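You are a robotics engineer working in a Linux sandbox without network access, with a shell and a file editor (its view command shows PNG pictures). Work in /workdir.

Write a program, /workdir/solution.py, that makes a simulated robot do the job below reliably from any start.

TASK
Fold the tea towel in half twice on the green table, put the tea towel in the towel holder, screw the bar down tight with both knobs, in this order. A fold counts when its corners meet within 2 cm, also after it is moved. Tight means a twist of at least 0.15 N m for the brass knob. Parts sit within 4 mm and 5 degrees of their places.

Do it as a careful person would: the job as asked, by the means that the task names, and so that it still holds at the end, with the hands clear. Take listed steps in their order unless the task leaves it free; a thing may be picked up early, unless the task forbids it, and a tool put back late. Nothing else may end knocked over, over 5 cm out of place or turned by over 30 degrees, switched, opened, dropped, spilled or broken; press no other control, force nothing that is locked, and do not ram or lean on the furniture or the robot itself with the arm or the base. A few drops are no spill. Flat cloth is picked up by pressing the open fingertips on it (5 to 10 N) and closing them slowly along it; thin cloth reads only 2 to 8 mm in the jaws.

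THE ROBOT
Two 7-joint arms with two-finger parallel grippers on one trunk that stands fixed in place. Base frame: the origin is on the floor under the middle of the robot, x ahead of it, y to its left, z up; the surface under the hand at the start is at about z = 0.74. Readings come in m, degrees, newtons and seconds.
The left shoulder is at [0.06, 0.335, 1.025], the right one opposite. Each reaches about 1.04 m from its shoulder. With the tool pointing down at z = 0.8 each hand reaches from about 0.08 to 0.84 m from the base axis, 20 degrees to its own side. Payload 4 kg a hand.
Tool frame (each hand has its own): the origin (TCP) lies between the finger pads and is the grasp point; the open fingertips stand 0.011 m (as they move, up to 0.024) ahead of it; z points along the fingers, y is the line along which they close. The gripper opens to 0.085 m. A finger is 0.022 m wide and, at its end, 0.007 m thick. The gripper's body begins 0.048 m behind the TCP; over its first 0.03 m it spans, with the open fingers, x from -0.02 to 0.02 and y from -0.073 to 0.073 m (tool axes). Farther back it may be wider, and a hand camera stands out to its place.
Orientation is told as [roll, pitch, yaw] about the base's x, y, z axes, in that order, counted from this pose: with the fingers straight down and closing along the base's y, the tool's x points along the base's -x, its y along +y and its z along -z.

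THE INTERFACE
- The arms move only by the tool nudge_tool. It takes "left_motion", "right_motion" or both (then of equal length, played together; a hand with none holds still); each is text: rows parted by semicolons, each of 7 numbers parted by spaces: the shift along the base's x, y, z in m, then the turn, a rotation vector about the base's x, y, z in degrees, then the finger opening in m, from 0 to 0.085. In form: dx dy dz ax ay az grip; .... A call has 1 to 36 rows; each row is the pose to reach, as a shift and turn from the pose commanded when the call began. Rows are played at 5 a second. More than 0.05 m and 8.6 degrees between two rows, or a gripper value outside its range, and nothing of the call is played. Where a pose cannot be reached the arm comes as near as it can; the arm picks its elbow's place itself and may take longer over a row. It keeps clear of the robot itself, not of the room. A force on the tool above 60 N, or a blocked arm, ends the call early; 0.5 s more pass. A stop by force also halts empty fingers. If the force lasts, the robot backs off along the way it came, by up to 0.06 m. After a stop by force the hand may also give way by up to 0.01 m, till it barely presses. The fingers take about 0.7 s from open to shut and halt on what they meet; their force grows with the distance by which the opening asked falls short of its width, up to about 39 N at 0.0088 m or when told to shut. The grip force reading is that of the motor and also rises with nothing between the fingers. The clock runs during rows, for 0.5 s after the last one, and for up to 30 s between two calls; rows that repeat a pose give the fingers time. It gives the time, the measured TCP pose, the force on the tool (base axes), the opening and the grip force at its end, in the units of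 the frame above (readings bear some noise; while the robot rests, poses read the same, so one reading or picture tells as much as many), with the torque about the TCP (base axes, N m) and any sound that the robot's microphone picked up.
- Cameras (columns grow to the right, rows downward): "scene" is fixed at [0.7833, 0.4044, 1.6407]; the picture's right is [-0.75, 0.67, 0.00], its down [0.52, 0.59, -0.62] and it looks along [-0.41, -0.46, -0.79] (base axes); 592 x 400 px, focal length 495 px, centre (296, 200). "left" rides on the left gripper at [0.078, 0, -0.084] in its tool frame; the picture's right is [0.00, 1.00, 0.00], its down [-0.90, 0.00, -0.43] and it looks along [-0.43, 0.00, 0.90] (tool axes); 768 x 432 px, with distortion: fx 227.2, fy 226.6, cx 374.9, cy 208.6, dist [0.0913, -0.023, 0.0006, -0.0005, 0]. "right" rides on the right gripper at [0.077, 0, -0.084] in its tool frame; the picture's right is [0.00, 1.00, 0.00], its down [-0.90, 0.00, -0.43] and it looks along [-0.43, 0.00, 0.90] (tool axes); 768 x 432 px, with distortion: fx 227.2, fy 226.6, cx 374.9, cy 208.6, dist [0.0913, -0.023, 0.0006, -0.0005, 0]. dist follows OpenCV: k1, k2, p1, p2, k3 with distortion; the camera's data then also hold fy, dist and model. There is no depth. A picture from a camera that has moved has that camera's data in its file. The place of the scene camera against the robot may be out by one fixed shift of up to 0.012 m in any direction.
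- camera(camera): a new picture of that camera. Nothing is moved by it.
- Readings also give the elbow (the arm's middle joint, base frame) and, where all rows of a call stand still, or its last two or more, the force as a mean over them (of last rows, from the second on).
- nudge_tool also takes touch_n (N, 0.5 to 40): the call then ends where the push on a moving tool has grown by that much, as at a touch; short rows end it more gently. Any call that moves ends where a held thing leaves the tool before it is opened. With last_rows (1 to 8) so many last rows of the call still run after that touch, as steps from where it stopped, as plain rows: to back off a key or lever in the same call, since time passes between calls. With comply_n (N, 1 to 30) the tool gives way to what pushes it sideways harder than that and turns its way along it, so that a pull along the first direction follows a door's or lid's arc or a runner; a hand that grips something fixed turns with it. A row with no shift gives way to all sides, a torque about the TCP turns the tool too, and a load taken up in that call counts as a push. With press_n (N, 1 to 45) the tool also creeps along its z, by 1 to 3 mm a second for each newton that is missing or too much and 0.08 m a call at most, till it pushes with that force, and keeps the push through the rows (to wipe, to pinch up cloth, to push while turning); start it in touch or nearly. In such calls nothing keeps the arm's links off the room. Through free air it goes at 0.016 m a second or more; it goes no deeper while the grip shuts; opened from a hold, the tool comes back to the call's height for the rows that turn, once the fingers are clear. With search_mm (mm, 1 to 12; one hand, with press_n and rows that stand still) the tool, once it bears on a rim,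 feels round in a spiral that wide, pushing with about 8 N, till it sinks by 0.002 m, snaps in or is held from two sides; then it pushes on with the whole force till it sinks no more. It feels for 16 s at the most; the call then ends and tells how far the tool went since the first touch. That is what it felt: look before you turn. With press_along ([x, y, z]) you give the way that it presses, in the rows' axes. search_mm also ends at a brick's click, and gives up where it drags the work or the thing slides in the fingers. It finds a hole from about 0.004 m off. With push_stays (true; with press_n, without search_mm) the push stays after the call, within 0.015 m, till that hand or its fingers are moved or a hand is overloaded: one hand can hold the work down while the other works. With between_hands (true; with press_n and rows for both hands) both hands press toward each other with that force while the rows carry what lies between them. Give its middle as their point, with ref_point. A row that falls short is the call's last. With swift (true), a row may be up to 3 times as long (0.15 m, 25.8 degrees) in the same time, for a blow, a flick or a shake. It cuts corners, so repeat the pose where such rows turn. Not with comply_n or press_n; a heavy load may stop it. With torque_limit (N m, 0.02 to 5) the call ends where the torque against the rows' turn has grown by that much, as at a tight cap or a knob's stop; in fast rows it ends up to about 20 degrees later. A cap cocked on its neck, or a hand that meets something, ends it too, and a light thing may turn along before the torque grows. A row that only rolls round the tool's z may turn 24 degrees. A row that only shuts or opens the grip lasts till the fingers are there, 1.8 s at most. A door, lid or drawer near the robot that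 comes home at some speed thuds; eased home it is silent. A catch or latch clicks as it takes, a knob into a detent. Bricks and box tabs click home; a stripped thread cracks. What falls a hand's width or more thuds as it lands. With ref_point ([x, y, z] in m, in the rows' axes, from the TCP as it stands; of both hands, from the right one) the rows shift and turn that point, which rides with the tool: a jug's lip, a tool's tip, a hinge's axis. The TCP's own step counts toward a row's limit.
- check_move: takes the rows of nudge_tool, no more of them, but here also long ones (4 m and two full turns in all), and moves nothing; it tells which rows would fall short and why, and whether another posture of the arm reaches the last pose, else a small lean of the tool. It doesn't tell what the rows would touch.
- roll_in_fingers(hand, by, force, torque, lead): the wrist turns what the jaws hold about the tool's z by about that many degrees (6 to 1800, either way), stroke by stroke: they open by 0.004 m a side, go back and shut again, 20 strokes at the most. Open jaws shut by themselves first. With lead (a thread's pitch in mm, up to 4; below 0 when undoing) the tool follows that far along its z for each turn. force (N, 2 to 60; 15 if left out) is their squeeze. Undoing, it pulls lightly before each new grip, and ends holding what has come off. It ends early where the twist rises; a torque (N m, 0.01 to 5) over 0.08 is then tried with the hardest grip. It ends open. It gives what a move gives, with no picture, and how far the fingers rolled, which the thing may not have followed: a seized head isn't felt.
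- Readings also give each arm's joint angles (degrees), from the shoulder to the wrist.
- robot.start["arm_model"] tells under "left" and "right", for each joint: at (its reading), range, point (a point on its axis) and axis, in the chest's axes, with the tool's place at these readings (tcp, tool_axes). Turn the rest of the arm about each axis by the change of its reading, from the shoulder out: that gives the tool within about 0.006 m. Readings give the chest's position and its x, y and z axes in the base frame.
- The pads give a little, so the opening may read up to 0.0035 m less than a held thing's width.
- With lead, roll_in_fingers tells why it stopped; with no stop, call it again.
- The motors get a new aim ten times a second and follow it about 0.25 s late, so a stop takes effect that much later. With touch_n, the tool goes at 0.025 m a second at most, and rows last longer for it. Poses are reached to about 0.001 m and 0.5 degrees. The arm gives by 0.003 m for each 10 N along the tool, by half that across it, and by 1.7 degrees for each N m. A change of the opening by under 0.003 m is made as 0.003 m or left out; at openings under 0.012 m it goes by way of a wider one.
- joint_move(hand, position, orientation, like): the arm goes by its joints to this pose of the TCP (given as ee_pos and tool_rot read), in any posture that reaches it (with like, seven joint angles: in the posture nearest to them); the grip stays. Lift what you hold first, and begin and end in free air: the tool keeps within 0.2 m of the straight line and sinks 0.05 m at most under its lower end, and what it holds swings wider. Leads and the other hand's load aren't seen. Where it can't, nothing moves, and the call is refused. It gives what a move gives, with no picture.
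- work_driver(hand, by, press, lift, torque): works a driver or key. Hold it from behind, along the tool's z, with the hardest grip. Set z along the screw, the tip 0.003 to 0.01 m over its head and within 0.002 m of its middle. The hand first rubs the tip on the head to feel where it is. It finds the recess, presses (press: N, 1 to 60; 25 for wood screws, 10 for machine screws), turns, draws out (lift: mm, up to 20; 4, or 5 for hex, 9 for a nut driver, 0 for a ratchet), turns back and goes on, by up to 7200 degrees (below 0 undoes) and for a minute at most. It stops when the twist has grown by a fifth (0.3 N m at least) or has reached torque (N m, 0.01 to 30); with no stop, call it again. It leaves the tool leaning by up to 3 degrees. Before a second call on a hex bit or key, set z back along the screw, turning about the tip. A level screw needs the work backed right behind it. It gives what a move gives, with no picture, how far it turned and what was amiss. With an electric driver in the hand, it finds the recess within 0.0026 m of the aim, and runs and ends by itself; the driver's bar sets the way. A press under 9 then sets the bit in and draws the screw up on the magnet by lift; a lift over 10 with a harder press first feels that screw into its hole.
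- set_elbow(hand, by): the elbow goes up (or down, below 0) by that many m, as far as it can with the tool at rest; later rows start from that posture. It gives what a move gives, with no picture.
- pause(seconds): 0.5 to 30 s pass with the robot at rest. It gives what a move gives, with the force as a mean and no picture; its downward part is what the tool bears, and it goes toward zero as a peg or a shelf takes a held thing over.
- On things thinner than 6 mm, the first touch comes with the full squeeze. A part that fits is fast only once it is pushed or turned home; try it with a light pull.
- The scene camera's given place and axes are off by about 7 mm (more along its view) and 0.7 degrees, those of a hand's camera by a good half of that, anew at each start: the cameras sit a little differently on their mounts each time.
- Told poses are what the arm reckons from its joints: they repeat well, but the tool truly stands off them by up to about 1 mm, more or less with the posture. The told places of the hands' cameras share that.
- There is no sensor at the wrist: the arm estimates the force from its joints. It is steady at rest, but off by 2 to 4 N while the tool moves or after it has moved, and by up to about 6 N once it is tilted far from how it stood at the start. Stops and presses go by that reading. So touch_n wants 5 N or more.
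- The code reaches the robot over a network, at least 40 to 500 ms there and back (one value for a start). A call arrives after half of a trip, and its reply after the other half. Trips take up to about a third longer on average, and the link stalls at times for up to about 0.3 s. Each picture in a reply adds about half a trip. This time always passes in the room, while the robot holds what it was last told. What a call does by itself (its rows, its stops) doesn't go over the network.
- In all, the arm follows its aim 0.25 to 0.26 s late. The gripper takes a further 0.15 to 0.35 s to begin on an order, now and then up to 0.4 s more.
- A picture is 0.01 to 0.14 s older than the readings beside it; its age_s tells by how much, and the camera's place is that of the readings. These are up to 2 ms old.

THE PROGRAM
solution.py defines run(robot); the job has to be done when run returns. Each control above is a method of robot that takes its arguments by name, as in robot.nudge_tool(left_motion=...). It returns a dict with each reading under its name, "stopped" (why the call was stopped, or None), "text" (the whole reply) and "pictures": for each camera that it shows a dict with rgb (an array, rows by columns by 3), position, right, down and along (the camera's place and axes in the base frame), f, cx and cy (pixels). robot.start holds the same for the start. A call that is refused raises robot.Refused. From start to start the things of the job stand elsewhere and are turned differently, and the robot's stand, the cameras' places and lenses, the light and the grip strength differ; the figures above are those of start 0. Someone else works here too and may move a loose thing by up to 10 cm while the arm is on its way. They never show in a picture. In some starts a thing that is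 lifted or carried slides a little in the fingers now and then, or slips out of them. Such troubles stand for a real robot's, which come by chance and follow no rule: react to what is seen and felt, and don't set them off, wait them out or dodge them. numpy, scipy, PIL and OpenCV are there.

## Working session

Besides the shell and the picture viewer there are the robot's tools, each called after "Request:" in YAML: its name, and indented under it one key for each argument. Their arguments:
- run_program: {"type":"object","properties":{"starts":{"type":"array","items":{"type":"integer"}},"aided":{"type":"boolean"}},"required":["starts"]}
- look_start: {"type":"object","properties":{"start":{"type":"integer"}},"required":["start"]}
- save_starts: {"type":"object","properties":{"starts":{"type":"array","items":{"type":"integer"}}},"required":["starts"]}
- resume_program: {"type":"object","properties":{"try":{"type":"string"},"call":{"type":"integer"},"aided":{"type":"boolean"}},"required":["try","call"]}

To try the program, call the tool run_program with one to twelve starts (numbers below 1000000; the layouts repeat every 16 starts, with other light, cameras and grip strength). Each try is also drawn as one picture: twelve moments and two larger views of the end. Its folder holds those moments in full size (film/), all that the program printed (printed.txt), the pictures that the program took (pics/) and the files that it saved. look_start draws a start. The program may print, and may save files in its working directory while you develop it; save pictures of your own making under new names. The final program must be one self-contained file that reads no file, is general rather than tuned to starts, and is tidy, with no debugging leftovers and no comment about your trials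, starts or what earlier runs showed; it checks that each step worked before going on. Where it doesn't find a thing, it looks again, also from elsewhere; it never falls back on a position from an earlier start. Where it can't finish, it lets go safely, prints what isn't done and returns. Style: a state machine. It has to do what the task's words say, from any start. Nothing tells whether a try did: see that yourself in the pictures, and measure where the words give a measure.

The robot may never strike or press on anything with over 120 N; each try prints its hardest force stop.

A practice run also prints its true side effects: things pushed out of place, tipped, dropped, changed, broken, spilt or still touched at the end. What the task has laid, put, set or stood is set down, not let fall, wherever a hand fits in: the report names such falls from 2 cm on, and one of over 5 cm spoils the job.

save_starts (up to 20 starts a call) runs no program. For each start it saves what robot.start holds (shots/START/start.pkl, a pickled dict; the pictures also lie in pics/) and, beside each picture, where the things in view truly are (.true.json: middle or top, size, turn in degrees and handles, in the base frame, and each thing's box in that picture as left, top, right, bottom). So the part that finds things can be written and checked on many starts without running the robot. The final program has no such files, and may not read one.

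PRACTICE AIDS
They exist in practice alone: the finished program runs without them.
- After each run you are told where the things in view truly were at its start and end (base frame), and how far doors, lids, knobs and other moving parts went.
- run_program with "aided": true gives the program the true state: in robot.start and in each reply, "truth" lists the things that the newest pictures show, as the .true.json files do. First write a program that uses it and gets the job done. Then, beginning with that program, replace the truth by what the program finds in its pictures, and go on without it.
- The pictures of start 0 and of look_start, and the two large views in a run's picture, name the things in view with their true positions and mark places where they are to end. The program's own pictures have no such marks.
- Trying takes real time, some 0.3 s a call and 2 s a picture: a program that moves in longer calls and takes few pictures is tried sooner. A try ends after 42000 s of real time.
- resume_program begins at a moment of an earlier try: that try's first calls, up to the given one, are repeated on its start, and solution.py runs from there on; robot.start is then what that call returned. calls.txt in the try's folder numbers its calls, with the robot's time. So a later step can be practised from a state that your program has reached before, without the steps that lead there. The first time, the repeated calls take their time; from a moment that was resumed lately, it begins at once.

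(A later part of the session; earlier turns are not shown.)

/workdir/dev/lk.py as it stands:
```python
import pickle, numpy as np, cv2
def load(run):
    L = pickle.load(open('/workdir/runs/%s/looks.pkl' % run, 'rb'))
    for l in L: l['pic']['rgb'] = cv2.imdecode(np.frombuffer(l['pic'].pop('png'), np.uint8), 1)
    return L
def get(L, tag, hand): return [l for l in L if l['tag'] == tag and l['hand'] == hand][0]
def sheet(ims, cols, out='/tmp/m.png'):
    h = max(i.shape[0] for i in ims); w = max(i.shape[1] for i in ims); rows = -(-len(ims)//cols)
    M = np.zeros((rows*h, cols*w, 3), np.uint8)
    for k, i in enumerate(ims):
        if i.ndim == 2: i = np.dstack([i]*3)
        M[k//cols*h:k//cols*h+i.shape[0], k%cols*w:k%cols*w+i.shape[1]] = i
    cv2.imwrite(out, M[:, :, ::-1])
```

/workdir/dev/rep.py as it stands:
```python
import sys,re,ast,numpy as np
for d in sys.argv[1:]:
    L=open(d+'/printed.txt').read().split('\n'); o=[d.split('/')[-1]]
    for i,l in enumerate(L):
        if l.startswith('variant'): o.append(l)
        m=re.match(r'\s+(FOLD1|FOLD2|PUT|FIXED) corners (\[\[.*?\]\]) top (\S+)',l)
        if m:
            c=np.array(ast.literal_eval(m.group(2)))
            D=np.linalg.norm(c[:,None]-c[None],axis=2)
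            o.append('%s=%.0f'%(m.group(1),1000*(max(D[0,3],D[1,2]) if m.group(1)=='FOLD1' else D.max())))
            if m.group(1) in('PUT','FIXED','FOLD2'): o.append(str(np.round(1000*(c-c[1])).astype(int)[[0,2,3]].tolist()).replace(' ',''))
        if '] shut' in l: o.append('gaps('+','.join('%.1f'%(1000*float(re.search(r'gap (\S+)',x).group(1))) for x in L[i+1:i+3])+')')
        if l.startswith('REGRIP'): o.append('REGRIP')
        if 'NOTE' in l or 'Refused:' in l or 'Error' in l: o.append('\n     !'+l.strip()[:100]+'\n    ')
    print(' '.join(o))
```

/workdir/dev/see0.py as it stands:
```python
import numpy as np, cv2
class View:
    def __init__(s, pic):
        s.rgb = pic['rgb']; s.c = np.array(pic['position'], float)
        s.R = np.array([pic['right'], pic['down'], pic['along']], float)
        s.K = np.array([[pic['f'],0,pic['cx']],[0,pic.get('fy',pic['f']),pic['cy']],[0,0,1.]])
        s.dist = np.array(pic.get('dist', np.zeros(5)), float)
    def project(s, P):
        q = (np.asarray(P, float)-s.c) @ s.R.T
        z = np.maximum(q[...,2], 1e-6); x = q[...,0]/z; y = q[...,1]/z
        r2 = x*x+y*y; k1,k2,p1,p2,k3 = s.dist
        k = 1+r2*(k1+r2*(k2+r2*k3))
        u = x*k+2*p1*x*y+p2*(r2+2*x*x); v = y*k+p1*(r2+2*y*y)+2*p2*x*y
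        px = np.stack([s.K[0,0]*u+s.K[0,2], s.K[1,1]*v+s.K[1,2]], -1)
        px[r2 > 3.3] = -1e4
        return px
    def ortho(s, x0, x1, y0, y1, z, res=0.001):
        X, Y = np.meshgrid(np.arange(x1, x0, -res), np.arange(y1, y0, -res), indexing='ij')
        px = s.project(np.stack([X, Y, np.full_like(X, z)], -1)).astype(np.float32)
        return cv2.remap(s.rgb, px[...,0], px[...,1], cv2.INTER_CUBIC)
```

View /tmp/m.png

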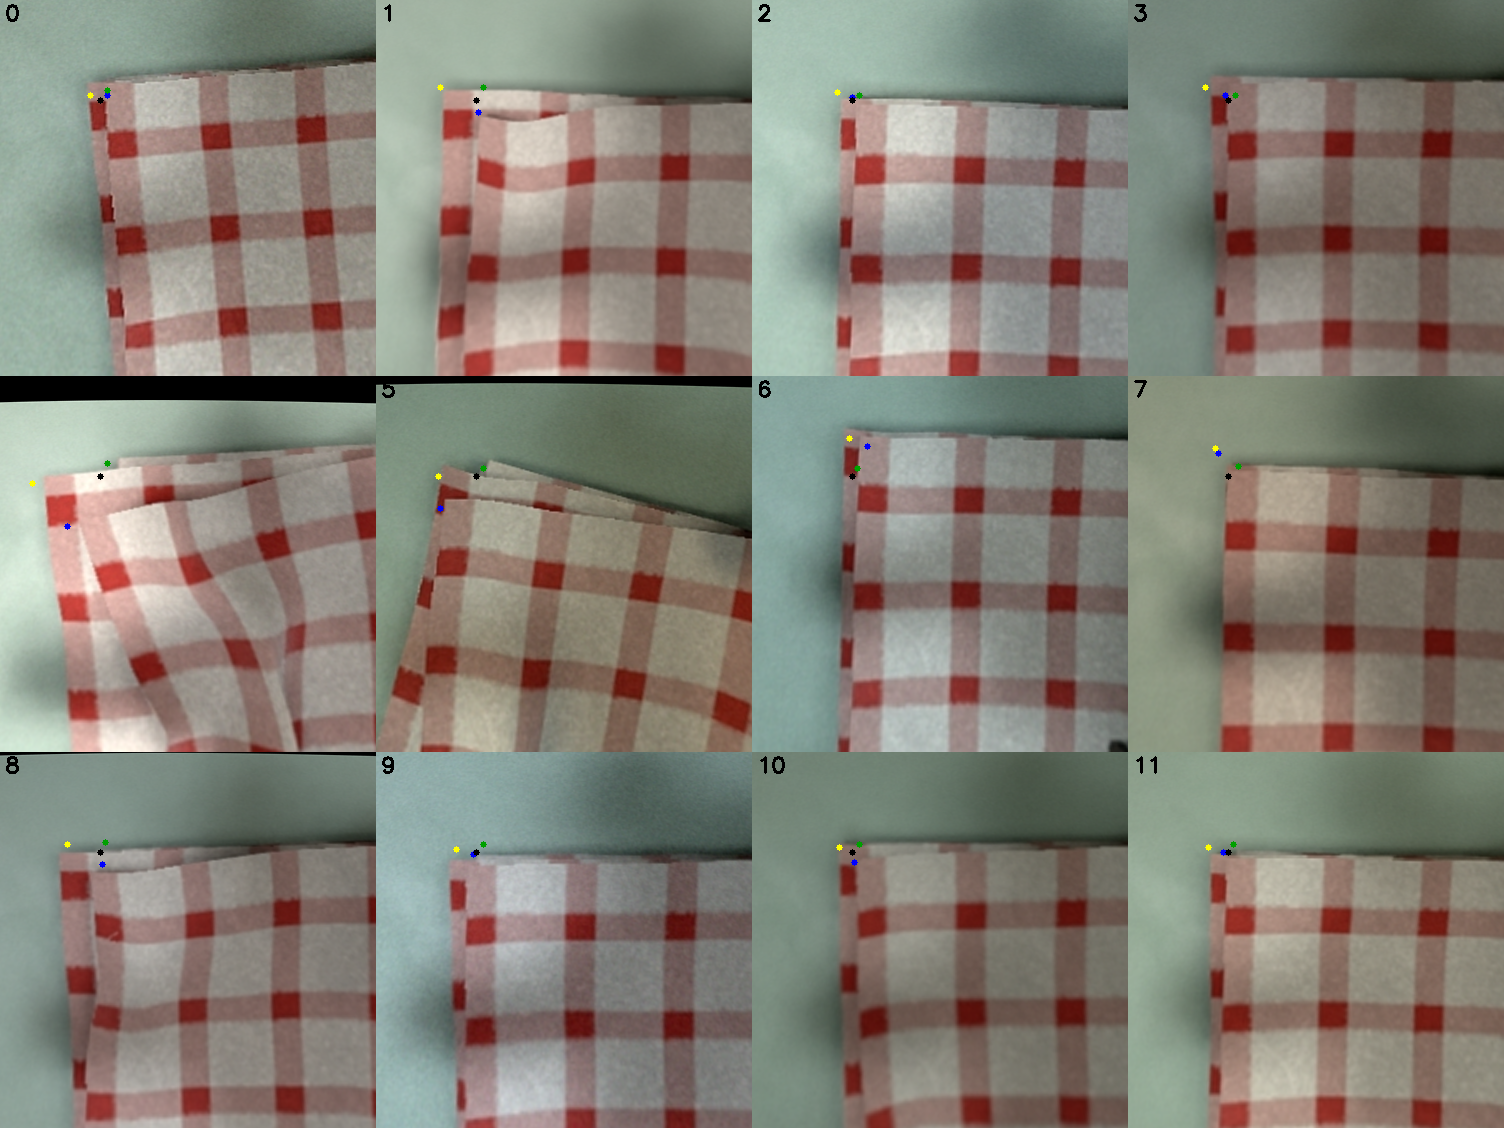

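```bash
cd /workdir/dev; python3 -c "
import lk, numpy as np, cv2
from see0 import *
ims=[]
for s in (0,1,4,8):
    L = lk.load('012_start%d'%s)
    for tag,h,ci in (('fold1','right',3),('top2','left',0),('fold2','right',0),('pre3','left',0)):
        l = lk.get(L,tag,h)
        c = np.array([t for t in l['truth'] if t['name']=='tea towel'][0]['own_corners'])
        v = View(l['pic']); p = v.project(c[ci][None])[0]
        d = np.linalg.norm(c[ci]-v.c); k = max(2.0, d*20)
        M = np.float32([[k,0,190-k*p[0]],[0,k,150-k*p[1]]])
        o = cv2.warpAffine(v.rgb, M, (380,300), flags=cv2.INTER_CUBIC)
        cv2.putText(o,'%d %s'%(s,tag),(5,20),0,0.6,(0,0,255),2); ims.append(o)
lk.sheet(ims,4)
"
```

```text
(no output)
```

View /tmp/m.png

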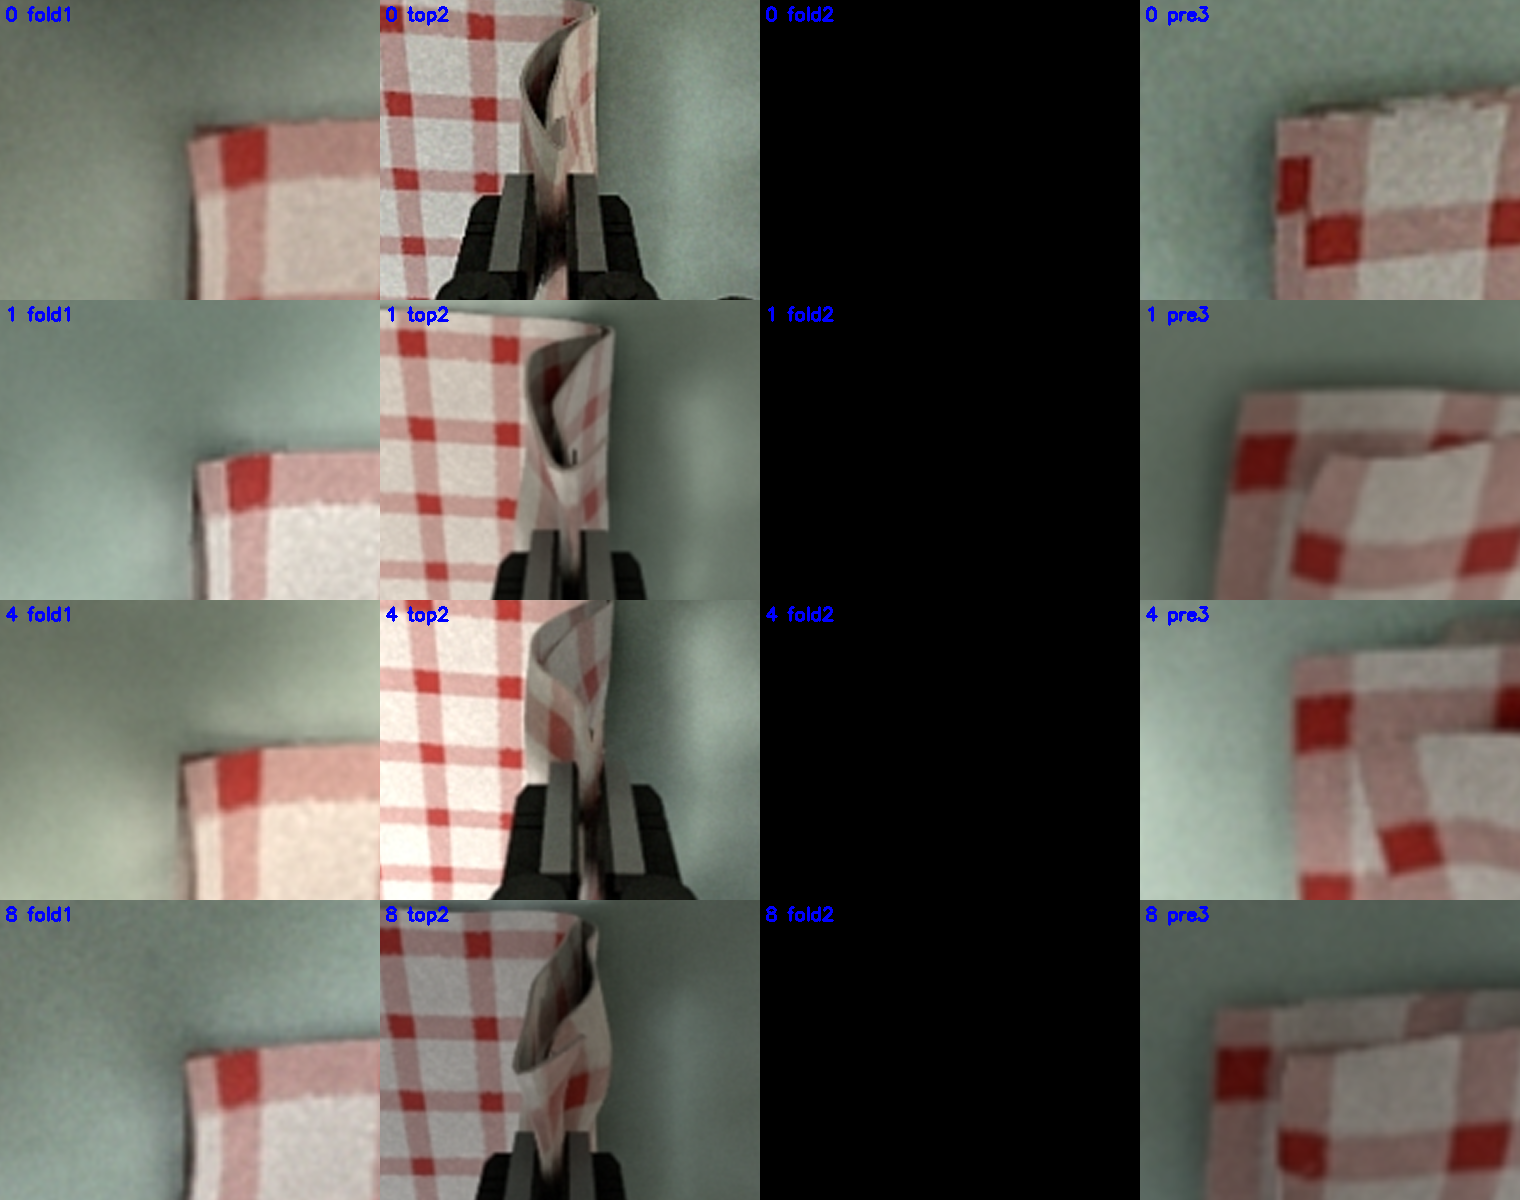

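```bash
cd /workdir/runs/011_start0; ls; tail -22 printed.txt | cut -c1-260 | head -20; cat calls.txt | tail -8 | cut -c1-200
```

```text
calls.txt
film
film.png
pics
printed.txt
solution.py
   STOP stopped in row 4 (right hand): the force on the tool changed by as much as was asked; the commanded pose now lies on the row's line, as far along as the tool got
   down t=246 [0.6568, -0.2651, 0.8315] [-0.4, 0.1, -179.7] F [0.8, 0.3, 1.7] T [0.01, 0.16, 0.08] gap 0.0237 q7 1.3
   TRUE [([0.372, -0.266, 0.803], 83.0, 0), ([0.658, -0.265, 0.814], 97.0, 1)]
   NOTE the right tool went since the first touch: [-0.0027, 0.0003, -0.0059]
   NOTE stopped in row 6 (right hand): it sank and bears again, or is held from two sides; the commanded pose is now the measured one
   STOP stopped in row 6 (right hand): it sank and bears again, or is held from two sides; the commanded pose is now the measured one
   searched t=251 [0.6542, -0.2648, 0.8256] [0.0, 0.3, -179.9] F [1.9, -0.9, 1.9] T [0.15, 0.22, 0.13] gap 0.0232 q7 0.9
   TRUE [([0.371, -0.266, 0.803], 84.0, 0), ([0.655, -0.265, 0.809], 102.0, 0)]
   NOTE fingers rolled: 720.0
   NOTE strokes: 5
   rolled t=300 [0.656, -0.265, 0.8234] [-0.4, -0.4, -0.3] F [0.3, -0.8, -0.3] T [0.15, 0.07, 0.01] gap 0.0347 q7 -162.8
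   TRUE [([0.371, -0.266, 0.803], 84.0, 0), ([0.655, -0.265, 0.807], 107.0, 0)]
   NOTE fingers rolled: 900.0
   NOTE strokes: 6
   rolled t=371 [0.6553, -0.2652, 0.8205] [-0.5, 0.5, -0.2] F [0.6, -0.9, 1.6] T [0.27, 0.09, 0.0] gap 0.0347 q7 -163.3
   TRUE [([0.371, -0.266, 0.803], 84.0, 0), ([0.655, -0.265, 0.804], -72.0, 0)]
   NOTE fingers rolled: 552.0
   NOTE strokes: 6
   NOTE stopped: the twist at the wrist rose to the torque asked for
   rolled t=433 [0.6558, -0.2653, 0.8193] [0.4, -0.1, 160.7] F [0.0, -0.2, 0.8] T [0.13, 0.03, 0.18] gap 0.0347 q7 -23.3
40 246.3 s nudge_tool
41 251.4 s nudge_tool
42 300.1 s roll_in_fingers
43 371.0 s roll_in_fingers
44 433.4 s roll_in_fingers
45 434.9 s nudge_tool
46 435.1 s camera
47 435.4 s camera
```

```bash
cd /workdir/dev; python3 -c "
import lk, numpy as np, cv2
L = lk.load('012_start4')
ims=[cv2.resize(lk.get(L,t,h)['pic']['rgb'],None,fx=0.66,fy=0.66,interpolation=cv2.INTER_AREA) for t,h in (('pre1','left'),('pre1','right'),('top1','left'),('top1','right'),('fold1','left'),('fold1','right'),('pre2','left'),('pre2','right'),('top2','left'),('top2','right'),('fold2','left'),('fold2','right'),('over','left'),('over','right'),('nearly','left'))]
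lk.sheet(ims,3)
"
```

```text
(no output)
```

View /tmp/m.png

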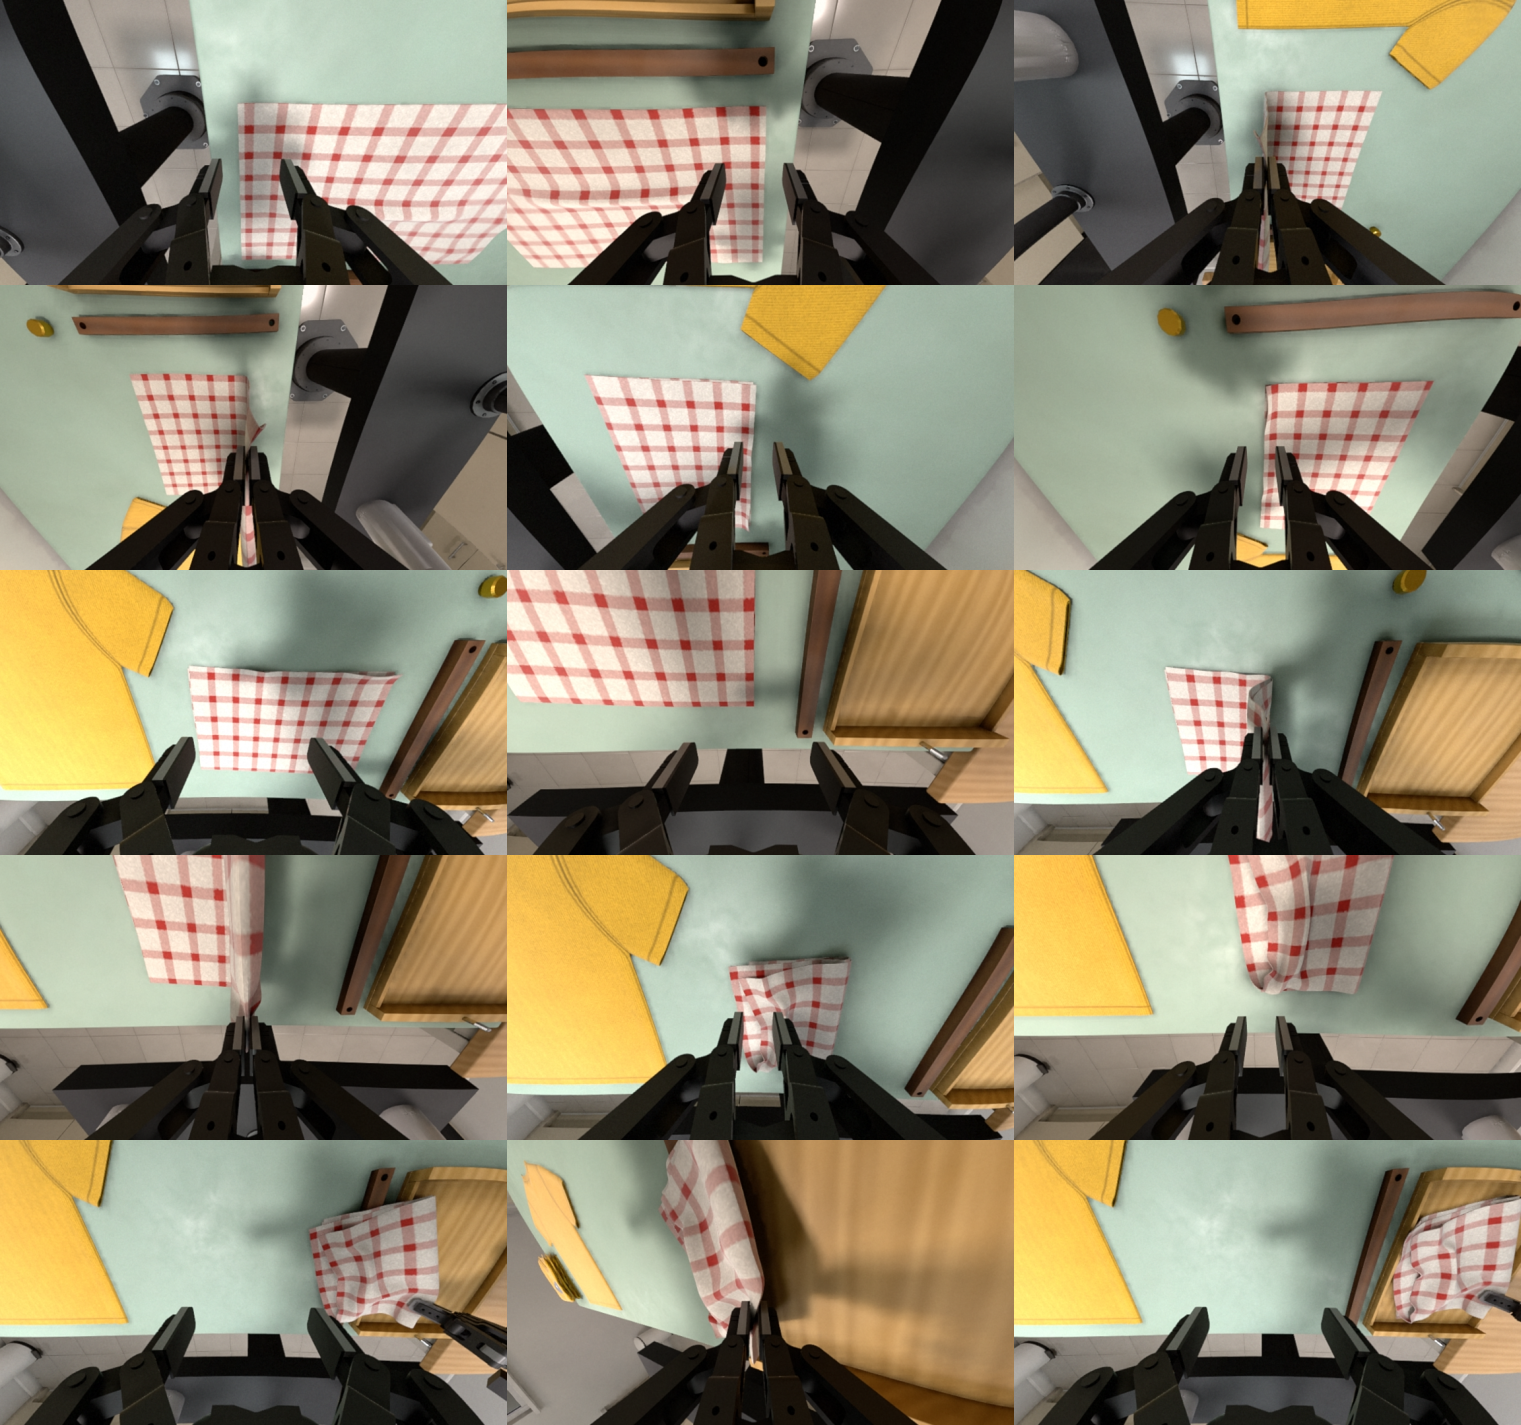

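```bash
cd /workdir/dev; python3 -c "
import lk, numpy as np, cv2
from see0 import *
ims=[]
for s in range(12):
    L = lk.load('012_start%d'%s)
    r=0.001
    o = View(lk.get(L,'pre3','left')['pic']).ortho(0.38,0.67,0.02,0.25,0.746,r); 
    o2 = View(lk.get(L,'fold2','right')['pic']).ortho(0.38,0.67,0.02,0.25,0.746,r)
    o[150:]=o2[150:]
    cv2.putText(o,str(s),(5,20),0,0.7,(0,0,0),2); ims.append(o)
for s in range(12):
    L = lk.load('012_start%d'%s)
    try: o = View(lk.get(L,'put','right')['pic']).ortho(0.37,0.66,-0.38,-0.15,0.754,r)
    except: o = np.zeros((10,10,3),np.uint8)
    cv2.putText(o,str(s),(5,20),0,0.7,(0,0,0),2); ims.append(o)
lk.sheet(ims,6)
"
```

```text
(no output)
```

View /tmp/m.png

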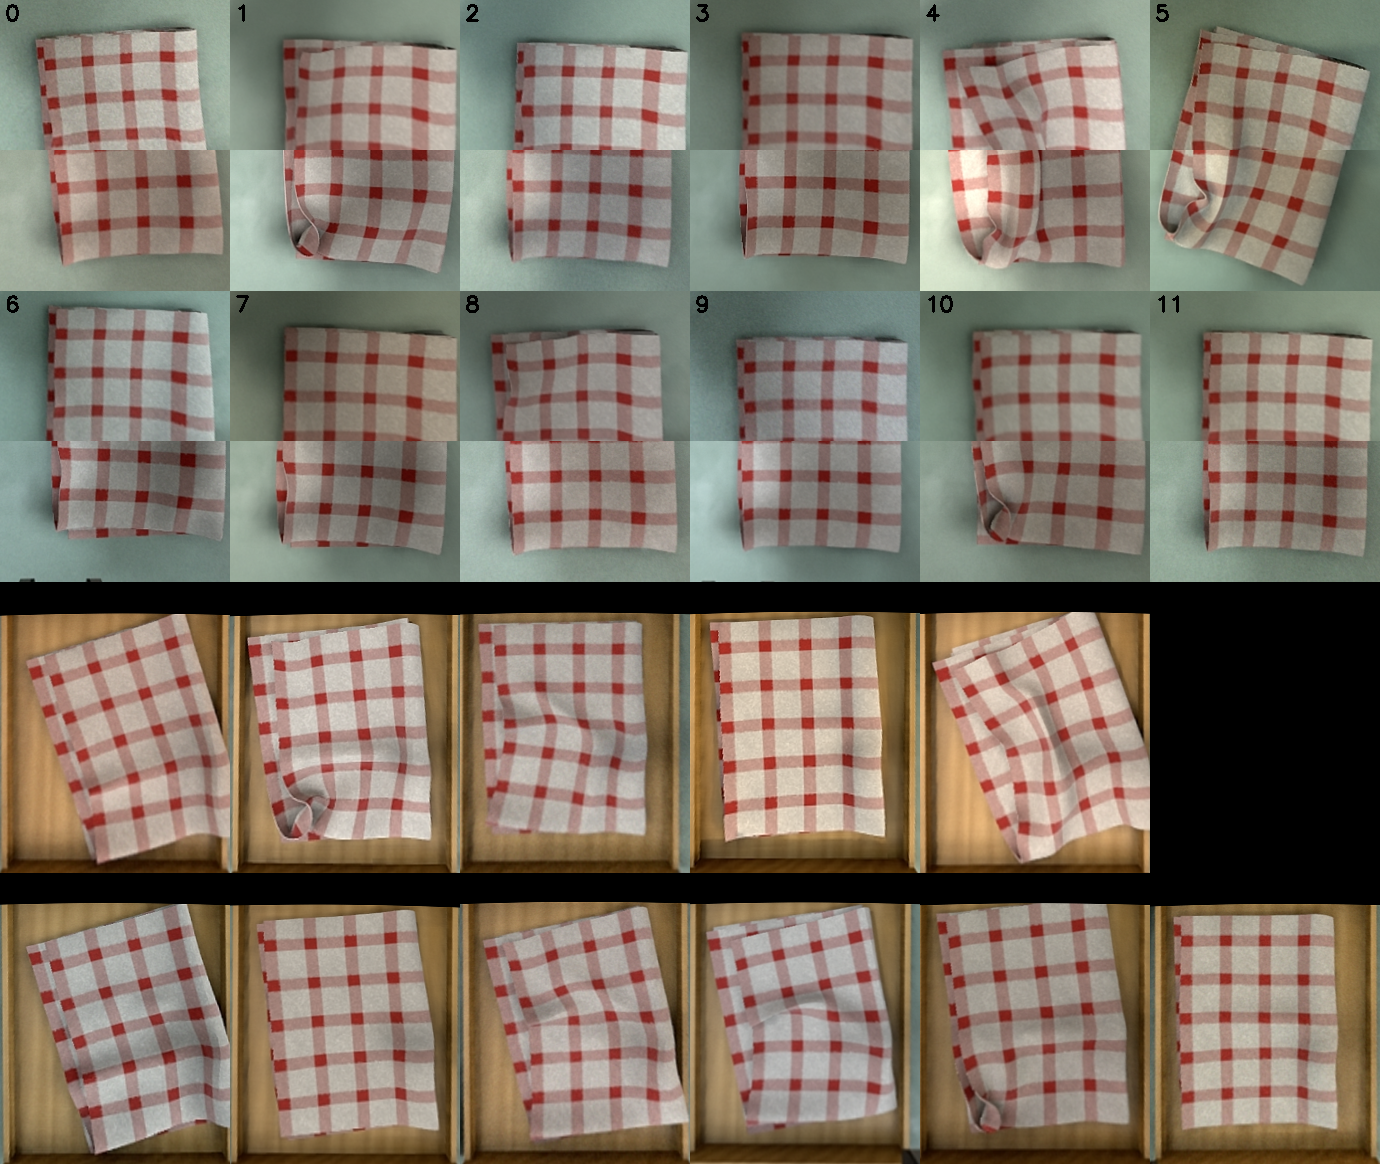

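```bash
cd /workdir/dev; cat > ph.py <<'EOF'
import sys,re,ast,numpy as np
tags=sys.argv[1].split(',')
for d in sys.argv[2:]:
    L=open(d+'/printed.txt').read().split('\n'); o=[d.split('_start')[-1]]; on=False
    for i,l in enumerate(L):
        m=re.match(r'\s+(\w+) corners (\[\[.*?\]\]) top (\S+)',l)
        if m and m.group(1)==tags[0]: on=True
        if m and on and m.group(1) in tags:
            c=np.array(ast.literal_eval(m.group(2)))
            o.append(m.group(1)+':'+str(np.round(1000*(c-c[1])).astype(int)[[0,3],:2].tolist()).replace(' ','')[1:-1])
        if on and '] shut' in l: o.append('g%.1f'%(1000*float(re.search(r'gap (\S+)',L[i+2]).group(1))))
    print(' '.join(o))
EOF
python3 ph.py FIXED,shut,top3,over,laid3,PUT ../runs/012_start{0,1,2,3,4,5,6,7,8,9,10,11}; python3 rep.py ../runs/009_start* | cut -c1-230;  python3 rep.py ../runs/010_start* | cut -c1-250
```

```text
0 FIXED:[2,-3],[2,4] g14.1 shut:[1,-4],[2,5] top3:[-3,-8],[0,5] over:[3,-12],[1,4] laid3:[5,-15],[1,2] PUT:[6,-14],[2,3]
1 FIXED:[-5,-1],[5,14] g12.0 shut:[-3,-2],[6,14] top3:[-7,-9],[-1,15] over:[-7,-4],[-1,16] laid3:[-5,-12],[-1,13] PUT:[-4,-13],[0,12]
2 FIXED:[1,0],[3,6] g12.4 shut:[1,-3],[4,6] top3:[-1,-7],[3,6] over:[1,-10],[5,5] laid3:[3,-12],[4,3] PUT:[4,-12],[5,3]
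3 FIXED:[2,1],[5,9] g5.3 shut:[2,1],[5,8] top3:[2,1],[5,8] over:[3,-1],[6,5] laid3:[5,-4],[7,4] PUT:[6,-5],[7,4]
4 FIXED:[-20,13],[-3,27] g7.1 shut:[-20,14],[-2,27] top3:[-25,10],[-9,25] over:[-23,3],[-11,20] laid3:[-18,-4],[-10,15] PUT:[-18,-5],[-10,14]
5 FIXED:[-13,14],[0,15] g7.6 shut:[-10,16],[1,15] top3:[-11,15],[0,15]
6 FIXED:[12,-6],[15,1] g14.4 shut:[12,-8],[16,0] top3:[6,-10],[11,0] over:[10,-11],[11,2] laid3:[13,-16],[11,2] PUT:[15,-16],[11,3]
7 FIXED:[9,4],[11,5] g6.5 shut:[9,4],[11,5] top3:[7,3],[9,4] over:[9,-1],[9,4] laid3:[14,-7],[11,-1] PUT:[15,-7],[11,0]
8 FIXED:[-5,-1],[3,13] g13.5 shut:[-4,0],[3,13] top3:[-8,-4],[0,12] over:[-8,-4],[-1,11] laid3:[-4,-13],[0,8] PUT:[-3,-13],[1,7]
9 FIXED:[-1,1],[1,8] g13.5 shut:[0,1],[2,7] top3:[-4,-9],[-1,7] over:[-12,-13],[-1,6] laid3:[-11,-20],[-2,5] PUT:[-12,-20],[-2,5]
10 FIXED:[-4,-1],[2,5] g5.0 shut:[-4,-1],[3,5] top3:[-4,-1],[3,5] over:[-2,-2],[4,6] laid3:[2,-4],[6,3] PUT:[3,-5],[6,3]
11 FIXED:[0,2],[2,8] g6.1 shut:[1,2],[3,8] top3:[1,2],[2,8] over:[2,1],[4,6] laid3:[5,-4],[5,3] PUT:[6,-4],[5,3]
009_start0 variant 0 S 6 0.03 0.036 gaps(2.4,2.4) FOLD1=11 gaps(6.7,6.1) FOLD2=10 [[1,-3,9],[4,-1,1],[3,3,8]] gaps(85.1,3.5) PUT=43 [[23,-31,-15],[4,-1,1],[4,1,6]]
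009_start1 variant 1 S 5 0.03 0.036 gaps(2.4,2.4) FOLD1=12 gaps(8.0,7.2) FOLD2=17 [[4,-7,15],[3,-1,1],[6,2,5]] gaps(85.2,7.2) PUT=27 [[5,-26,-5],[3,-1,1],[6,-1,3]]
009_start10 variant 10 A 5 0.027 0.036 gaps(2.3,2.3) FOLD1=12 gaps(6.9,7.6) FOLD2=16 [[1,-3,-14],[3,-8,-13],[5,-1,-13]] gaps(2.6,3.6) REGRIP gaps(1.3,3.3) REGRIP gaps(2.3,3.3) 
     !NOTE stopped in row 4 (right hand): the held thing left the tool; the commanded pose is now the meas
    
009_start11 variant 11 A 6 0.024 0.036 gaps(2.4,2.4) FOLD1=12 gaps(6.4,6.7) FOLD2=14 [[0,0,-14],[1,-7,-12],[5,2,-13]] gaps(13.6,6.1) REGRIP gaps(1.3,6.1) REGRIP gaps(2.9,6.1) 
     !NOTE left hand out of reach, approached as far as the arm can: row 10 (row 10: joint 4 at its end (1
     PUT=161 [[-28,-1,-4],[-149,62,-4],[-138,66,-4]]
009_start12 variant 12 A 5 0.033 0.036 gaps(2.3,2.3) FOLD1=11 gaps(6.9,6.3) FOLD2=15 [[-2,-2,-15],[3,-7,-12],[2,-3,-13]] gaps(4.3,7.9) 
     !NOTE left hand out of reach, approached as far as the arm can: row 10 (row 10: joint 4 at its end (1
     PUT=31 [[-10,-22,-10],[-10,-28,-8],[-5,-24,-8]]
009_start2 variant 2 S 6 0.025 0.036 gaps(2.8,2.4) FOLD1=12 gaps(7.2,6.8) FOLD2=19 [[-1,-4,19],[4,-3,1],[0,4,11]] gaps(85.2,3.2) REGRIP gaps(85.2,4.8) 
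     !NOTE stopped in row 4 (right hand): the held thing left the tool; the commanded pose is now the meas
    
009_start4 variant 4 S 6 0.035 0.036 gaps(2.4,2.4) FOLD1=11 gaps(7.1,6.5) FOLD2=8 [[0,0,6],[3,-1,1],[3,6,5]] gaps(84.8,7.1) PUT=31 [[7,-26,-10],[3,-2,-1],[1,1,3]]
009_start5 variant 5 S 5 0.045 0.036 gaps(3.6,2.7) FOLD1=12 gaps(8.0,7.2) FOLD2=9 [[1,-1,6],[3,-1,1],[5,6,5]] gaps(84.8,4.4) PUT=40 [[23,-30,-9],[3,0,2],[5,2,7]]
009_start6 variant 6 S 6 0.02 0.036 gaps(2.4,2.4) FOLD1=12 gaps(7.9,7.9) FOLD2=8 [[0,-5,6],[2,-3,1],[1,3,5]] gaps(85.2,1.7) REGRIP gaps(85.2,0.0) REGRIP gaps(85.2,1.7) PUT=43 [[-1,-41,12],[2,-2,2],[-1,2,15]]
009_start7 variant 7 H 6 0.03 0.036 gaps(2.5,2.5) FOLD1=11 gaps(6.8,7.7) FOLD2=13 [[-1,1,-13],[3,-6,-10],[2,-1,-11]] gaps(85.3,7.1) PUT=43 [[0,8,-14],[40,-8,-14],[35,-9,-14]]
009_start8 variant 8 H 5 0.027 0.036 gaps(2.3,2.3) FOLD1=13 gaps(6.9,5.9) FOLD2=12 [[-1,2,-12],[2,-4,-9],[3,1,-10]] gaps(85.1,7.6) PUT=33 [[15,24,-16],[4,8,-9],[3,10,-11]]
009_start9 variant 9 A 6 0.03 0.036 gaps(2.3,2.3) FOLD1=10 gaps(6.8,7.5) FOLD2=14 [[-2,-1,-14],[1,-7,-12],[3,-1,-12]] gaps(8.1,8.1) 
     !NOTE left hand out of reach, approached as far as the arm can: row 10 (row 10: joint 4 at its end (1
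     PUT=14 [[-6,-7,-9],[-4,-12,-6],[-4,-10,-7]]
010_start0 variant 0 3 0.035 16 0.5 F gaps(2.4,2.4) FOLD1=11 gaps(7.2,6.7) FOLD2=9 [[1,-4,6],[3,-3,1],[4,4,6]] gaps(85.1,7.2) PUT=32 [[3,-31,6],[3,-4,2],[3,-1,8]] FIXED=32 [[3,-31,6],[3,-4,2],[3,-1,8]] FIXED=32 [[3,-31,6],[3,-4,2],[3,-1,8]]
010_start1 variant 1 3 0.045 16 0.5 P gaps(2.4,2.4) FOLD1=12 gaps(8.4,4.0) FOLD2=15 [[-9,-2,11],[2,-1,1],[1,4,11]] gaps(85.2,12.0) PUT=31 [[-1,-26,5],[2,2,2],[2,5,9]] FIXED=23 [[-2,-12,18],[2,2,2],[1,9,9]] FIXED=16 [[3,-1,6],[2,2,2],[3,13,8]]
010_start10 variant 10 5 0.05 16 0.5 P gaps(2.3,2.3) FOLD1=10 gaps(8.9,6.9) FOLD2=18 [[0,-7,17],[3,-3,1],[2,3,8]] gaps(85.1,2.6) PUT=29 [[2,-28,5],[2,-4,1],[1,-1,8]] FIXED=17 [[2,-6,5],[0,9,1],[-1,11,5]] FIXED=13 [[0,2,6],[0,9,1],[-1,11,6]]
010_start11 variant 11 12 0.035 40 0.5 F gaps(2.4,2.4) FOLD1=10 gaps(6.4,3.5) FOLD2=29 [[-8,-15,24],[3,-1,1],[-3,3,4]] gaps(84.8,2.9) PUT=38 [[-3,-32,21],[2,-2,1],[-3,1,2]] FIXED=35 [[-2,-30,18],[2,-2,1],[-3,1,2]] FIXED=35 [[-2,-30,17],[2,-2,1],[-3,1
010_start12 variant 12 5 0.035 16 0.15 F gaps(2.3,2.3) FOLD1=11 gaps(6.9,6.3) FOLD2=11 [[-3,-2,9],[3,-2,1],[0,5,9]] gaps(85.1,8.3) PUT=10 [[0,-7,7],[3,-1,1],[-2,3,8]]
010_start2 variant 2 3 0.06 16 0.5 F gaps(2.4,2.8) FOLD1=12 gaps(6.8,3.2) FOLD2=23 [[-15,-6,15],[2,-1,1],[-2,1,16]] gaps(85.2,14.4) PUT=44 [[4,-44,5],[-1,-10,2],[0,-14,13]] FIXED=18 [[-3,-9,8],[-7,3,1],[-8,8,12]] FIXED=15 [[-9,2,9],[-6,3,1],[-7,9,10]
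010_start4 variant 4 5 0.035 16 0.3 P gaps(2.4,2.4) FOLD1=11 gaps(6.0,4.1) FOLD2=11 [[-5,1,8],[2,-3,1],[-1,6,7]] gaps(85.2,5.3) PUT=9 [[0,-5,7],[3,-2,1],[0,2,6]]
010_start5 variant 5 5 0.035 16 0.7 F gaps(3.6,2.7) FOLD1=12 gaps(8.8,6.8) FOLD2=17 [[3,-5,16],[4,-1,1],[6,3,6]] gaps(85.3,7.2) PUT=56 [[16,-52,13],[3,-1,1],[5,1,5]] FIXED=56 [[16,-52,13],[3,-1,1],[5,1,5]] FIXED=56 [[16,-52,13],[3,-1,1],[5,1,5]]
010_start6 variant 6 5 0.035 16 0.5 P gaps(2.4,2.9) FOLD1=11 gaps(7.7,7.7) FOLD2=23 [[2,-9,21],[4,-2,1],[4,3,8]] gaps(85.2,7.7) PUT=20 [[5,-10,17],[3,-1,1],[4,0,9]] FIXED=10 [[3,-1,10],[2,3,2],[2,4,8]]
010_start7 variant 7 8 0.04 30 0.5 F gaps(2.5,2.5) FOLD1=11 gaps(6.8,5.9) FOLD2=13 [[-1,-2,13],[3,-2,1],[1,5,10]] gaps(85.3,4.3) PUT=17 [[-7,-13,7],[2,-1,1],[-1,3,8]] FIXED=15 [[3,-4,8],[4,5,2],[-1,10,8]]
010_start8 variant 8 3 0.035 4 0.5 P gaps(2.3,2.3) FOLD1=10 gaps(6.9,3.6) FOLD2=12 [[0,5,9],[3,-2,1],[4,8,8]] gaps(85.1,11.9) PUT=38 [[18,-30,5],[2,-1,1],[0,3,10]] FIXED=12 [[-2,5,6],[-1,3,1],[-5,9,6]]
010_start9 variant 9 5 0.04 16 0.5 F gaps(2.3,2.3) FOLD1=12 gaps(7.5,6.8) FOLD2=9 [[-1,-3,7],[3,-3,1],[1,4,7]] gaps(85.3,3.1) PUT=38 [[13,-35,5],[5,-4,1],[1,0,9]] FIXED=38 [[13,-35,5],[5,-4,1],[1,0,9]] FIXED=38 [[13,-35,5],[5,-4,1],[1,0,9]]
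```

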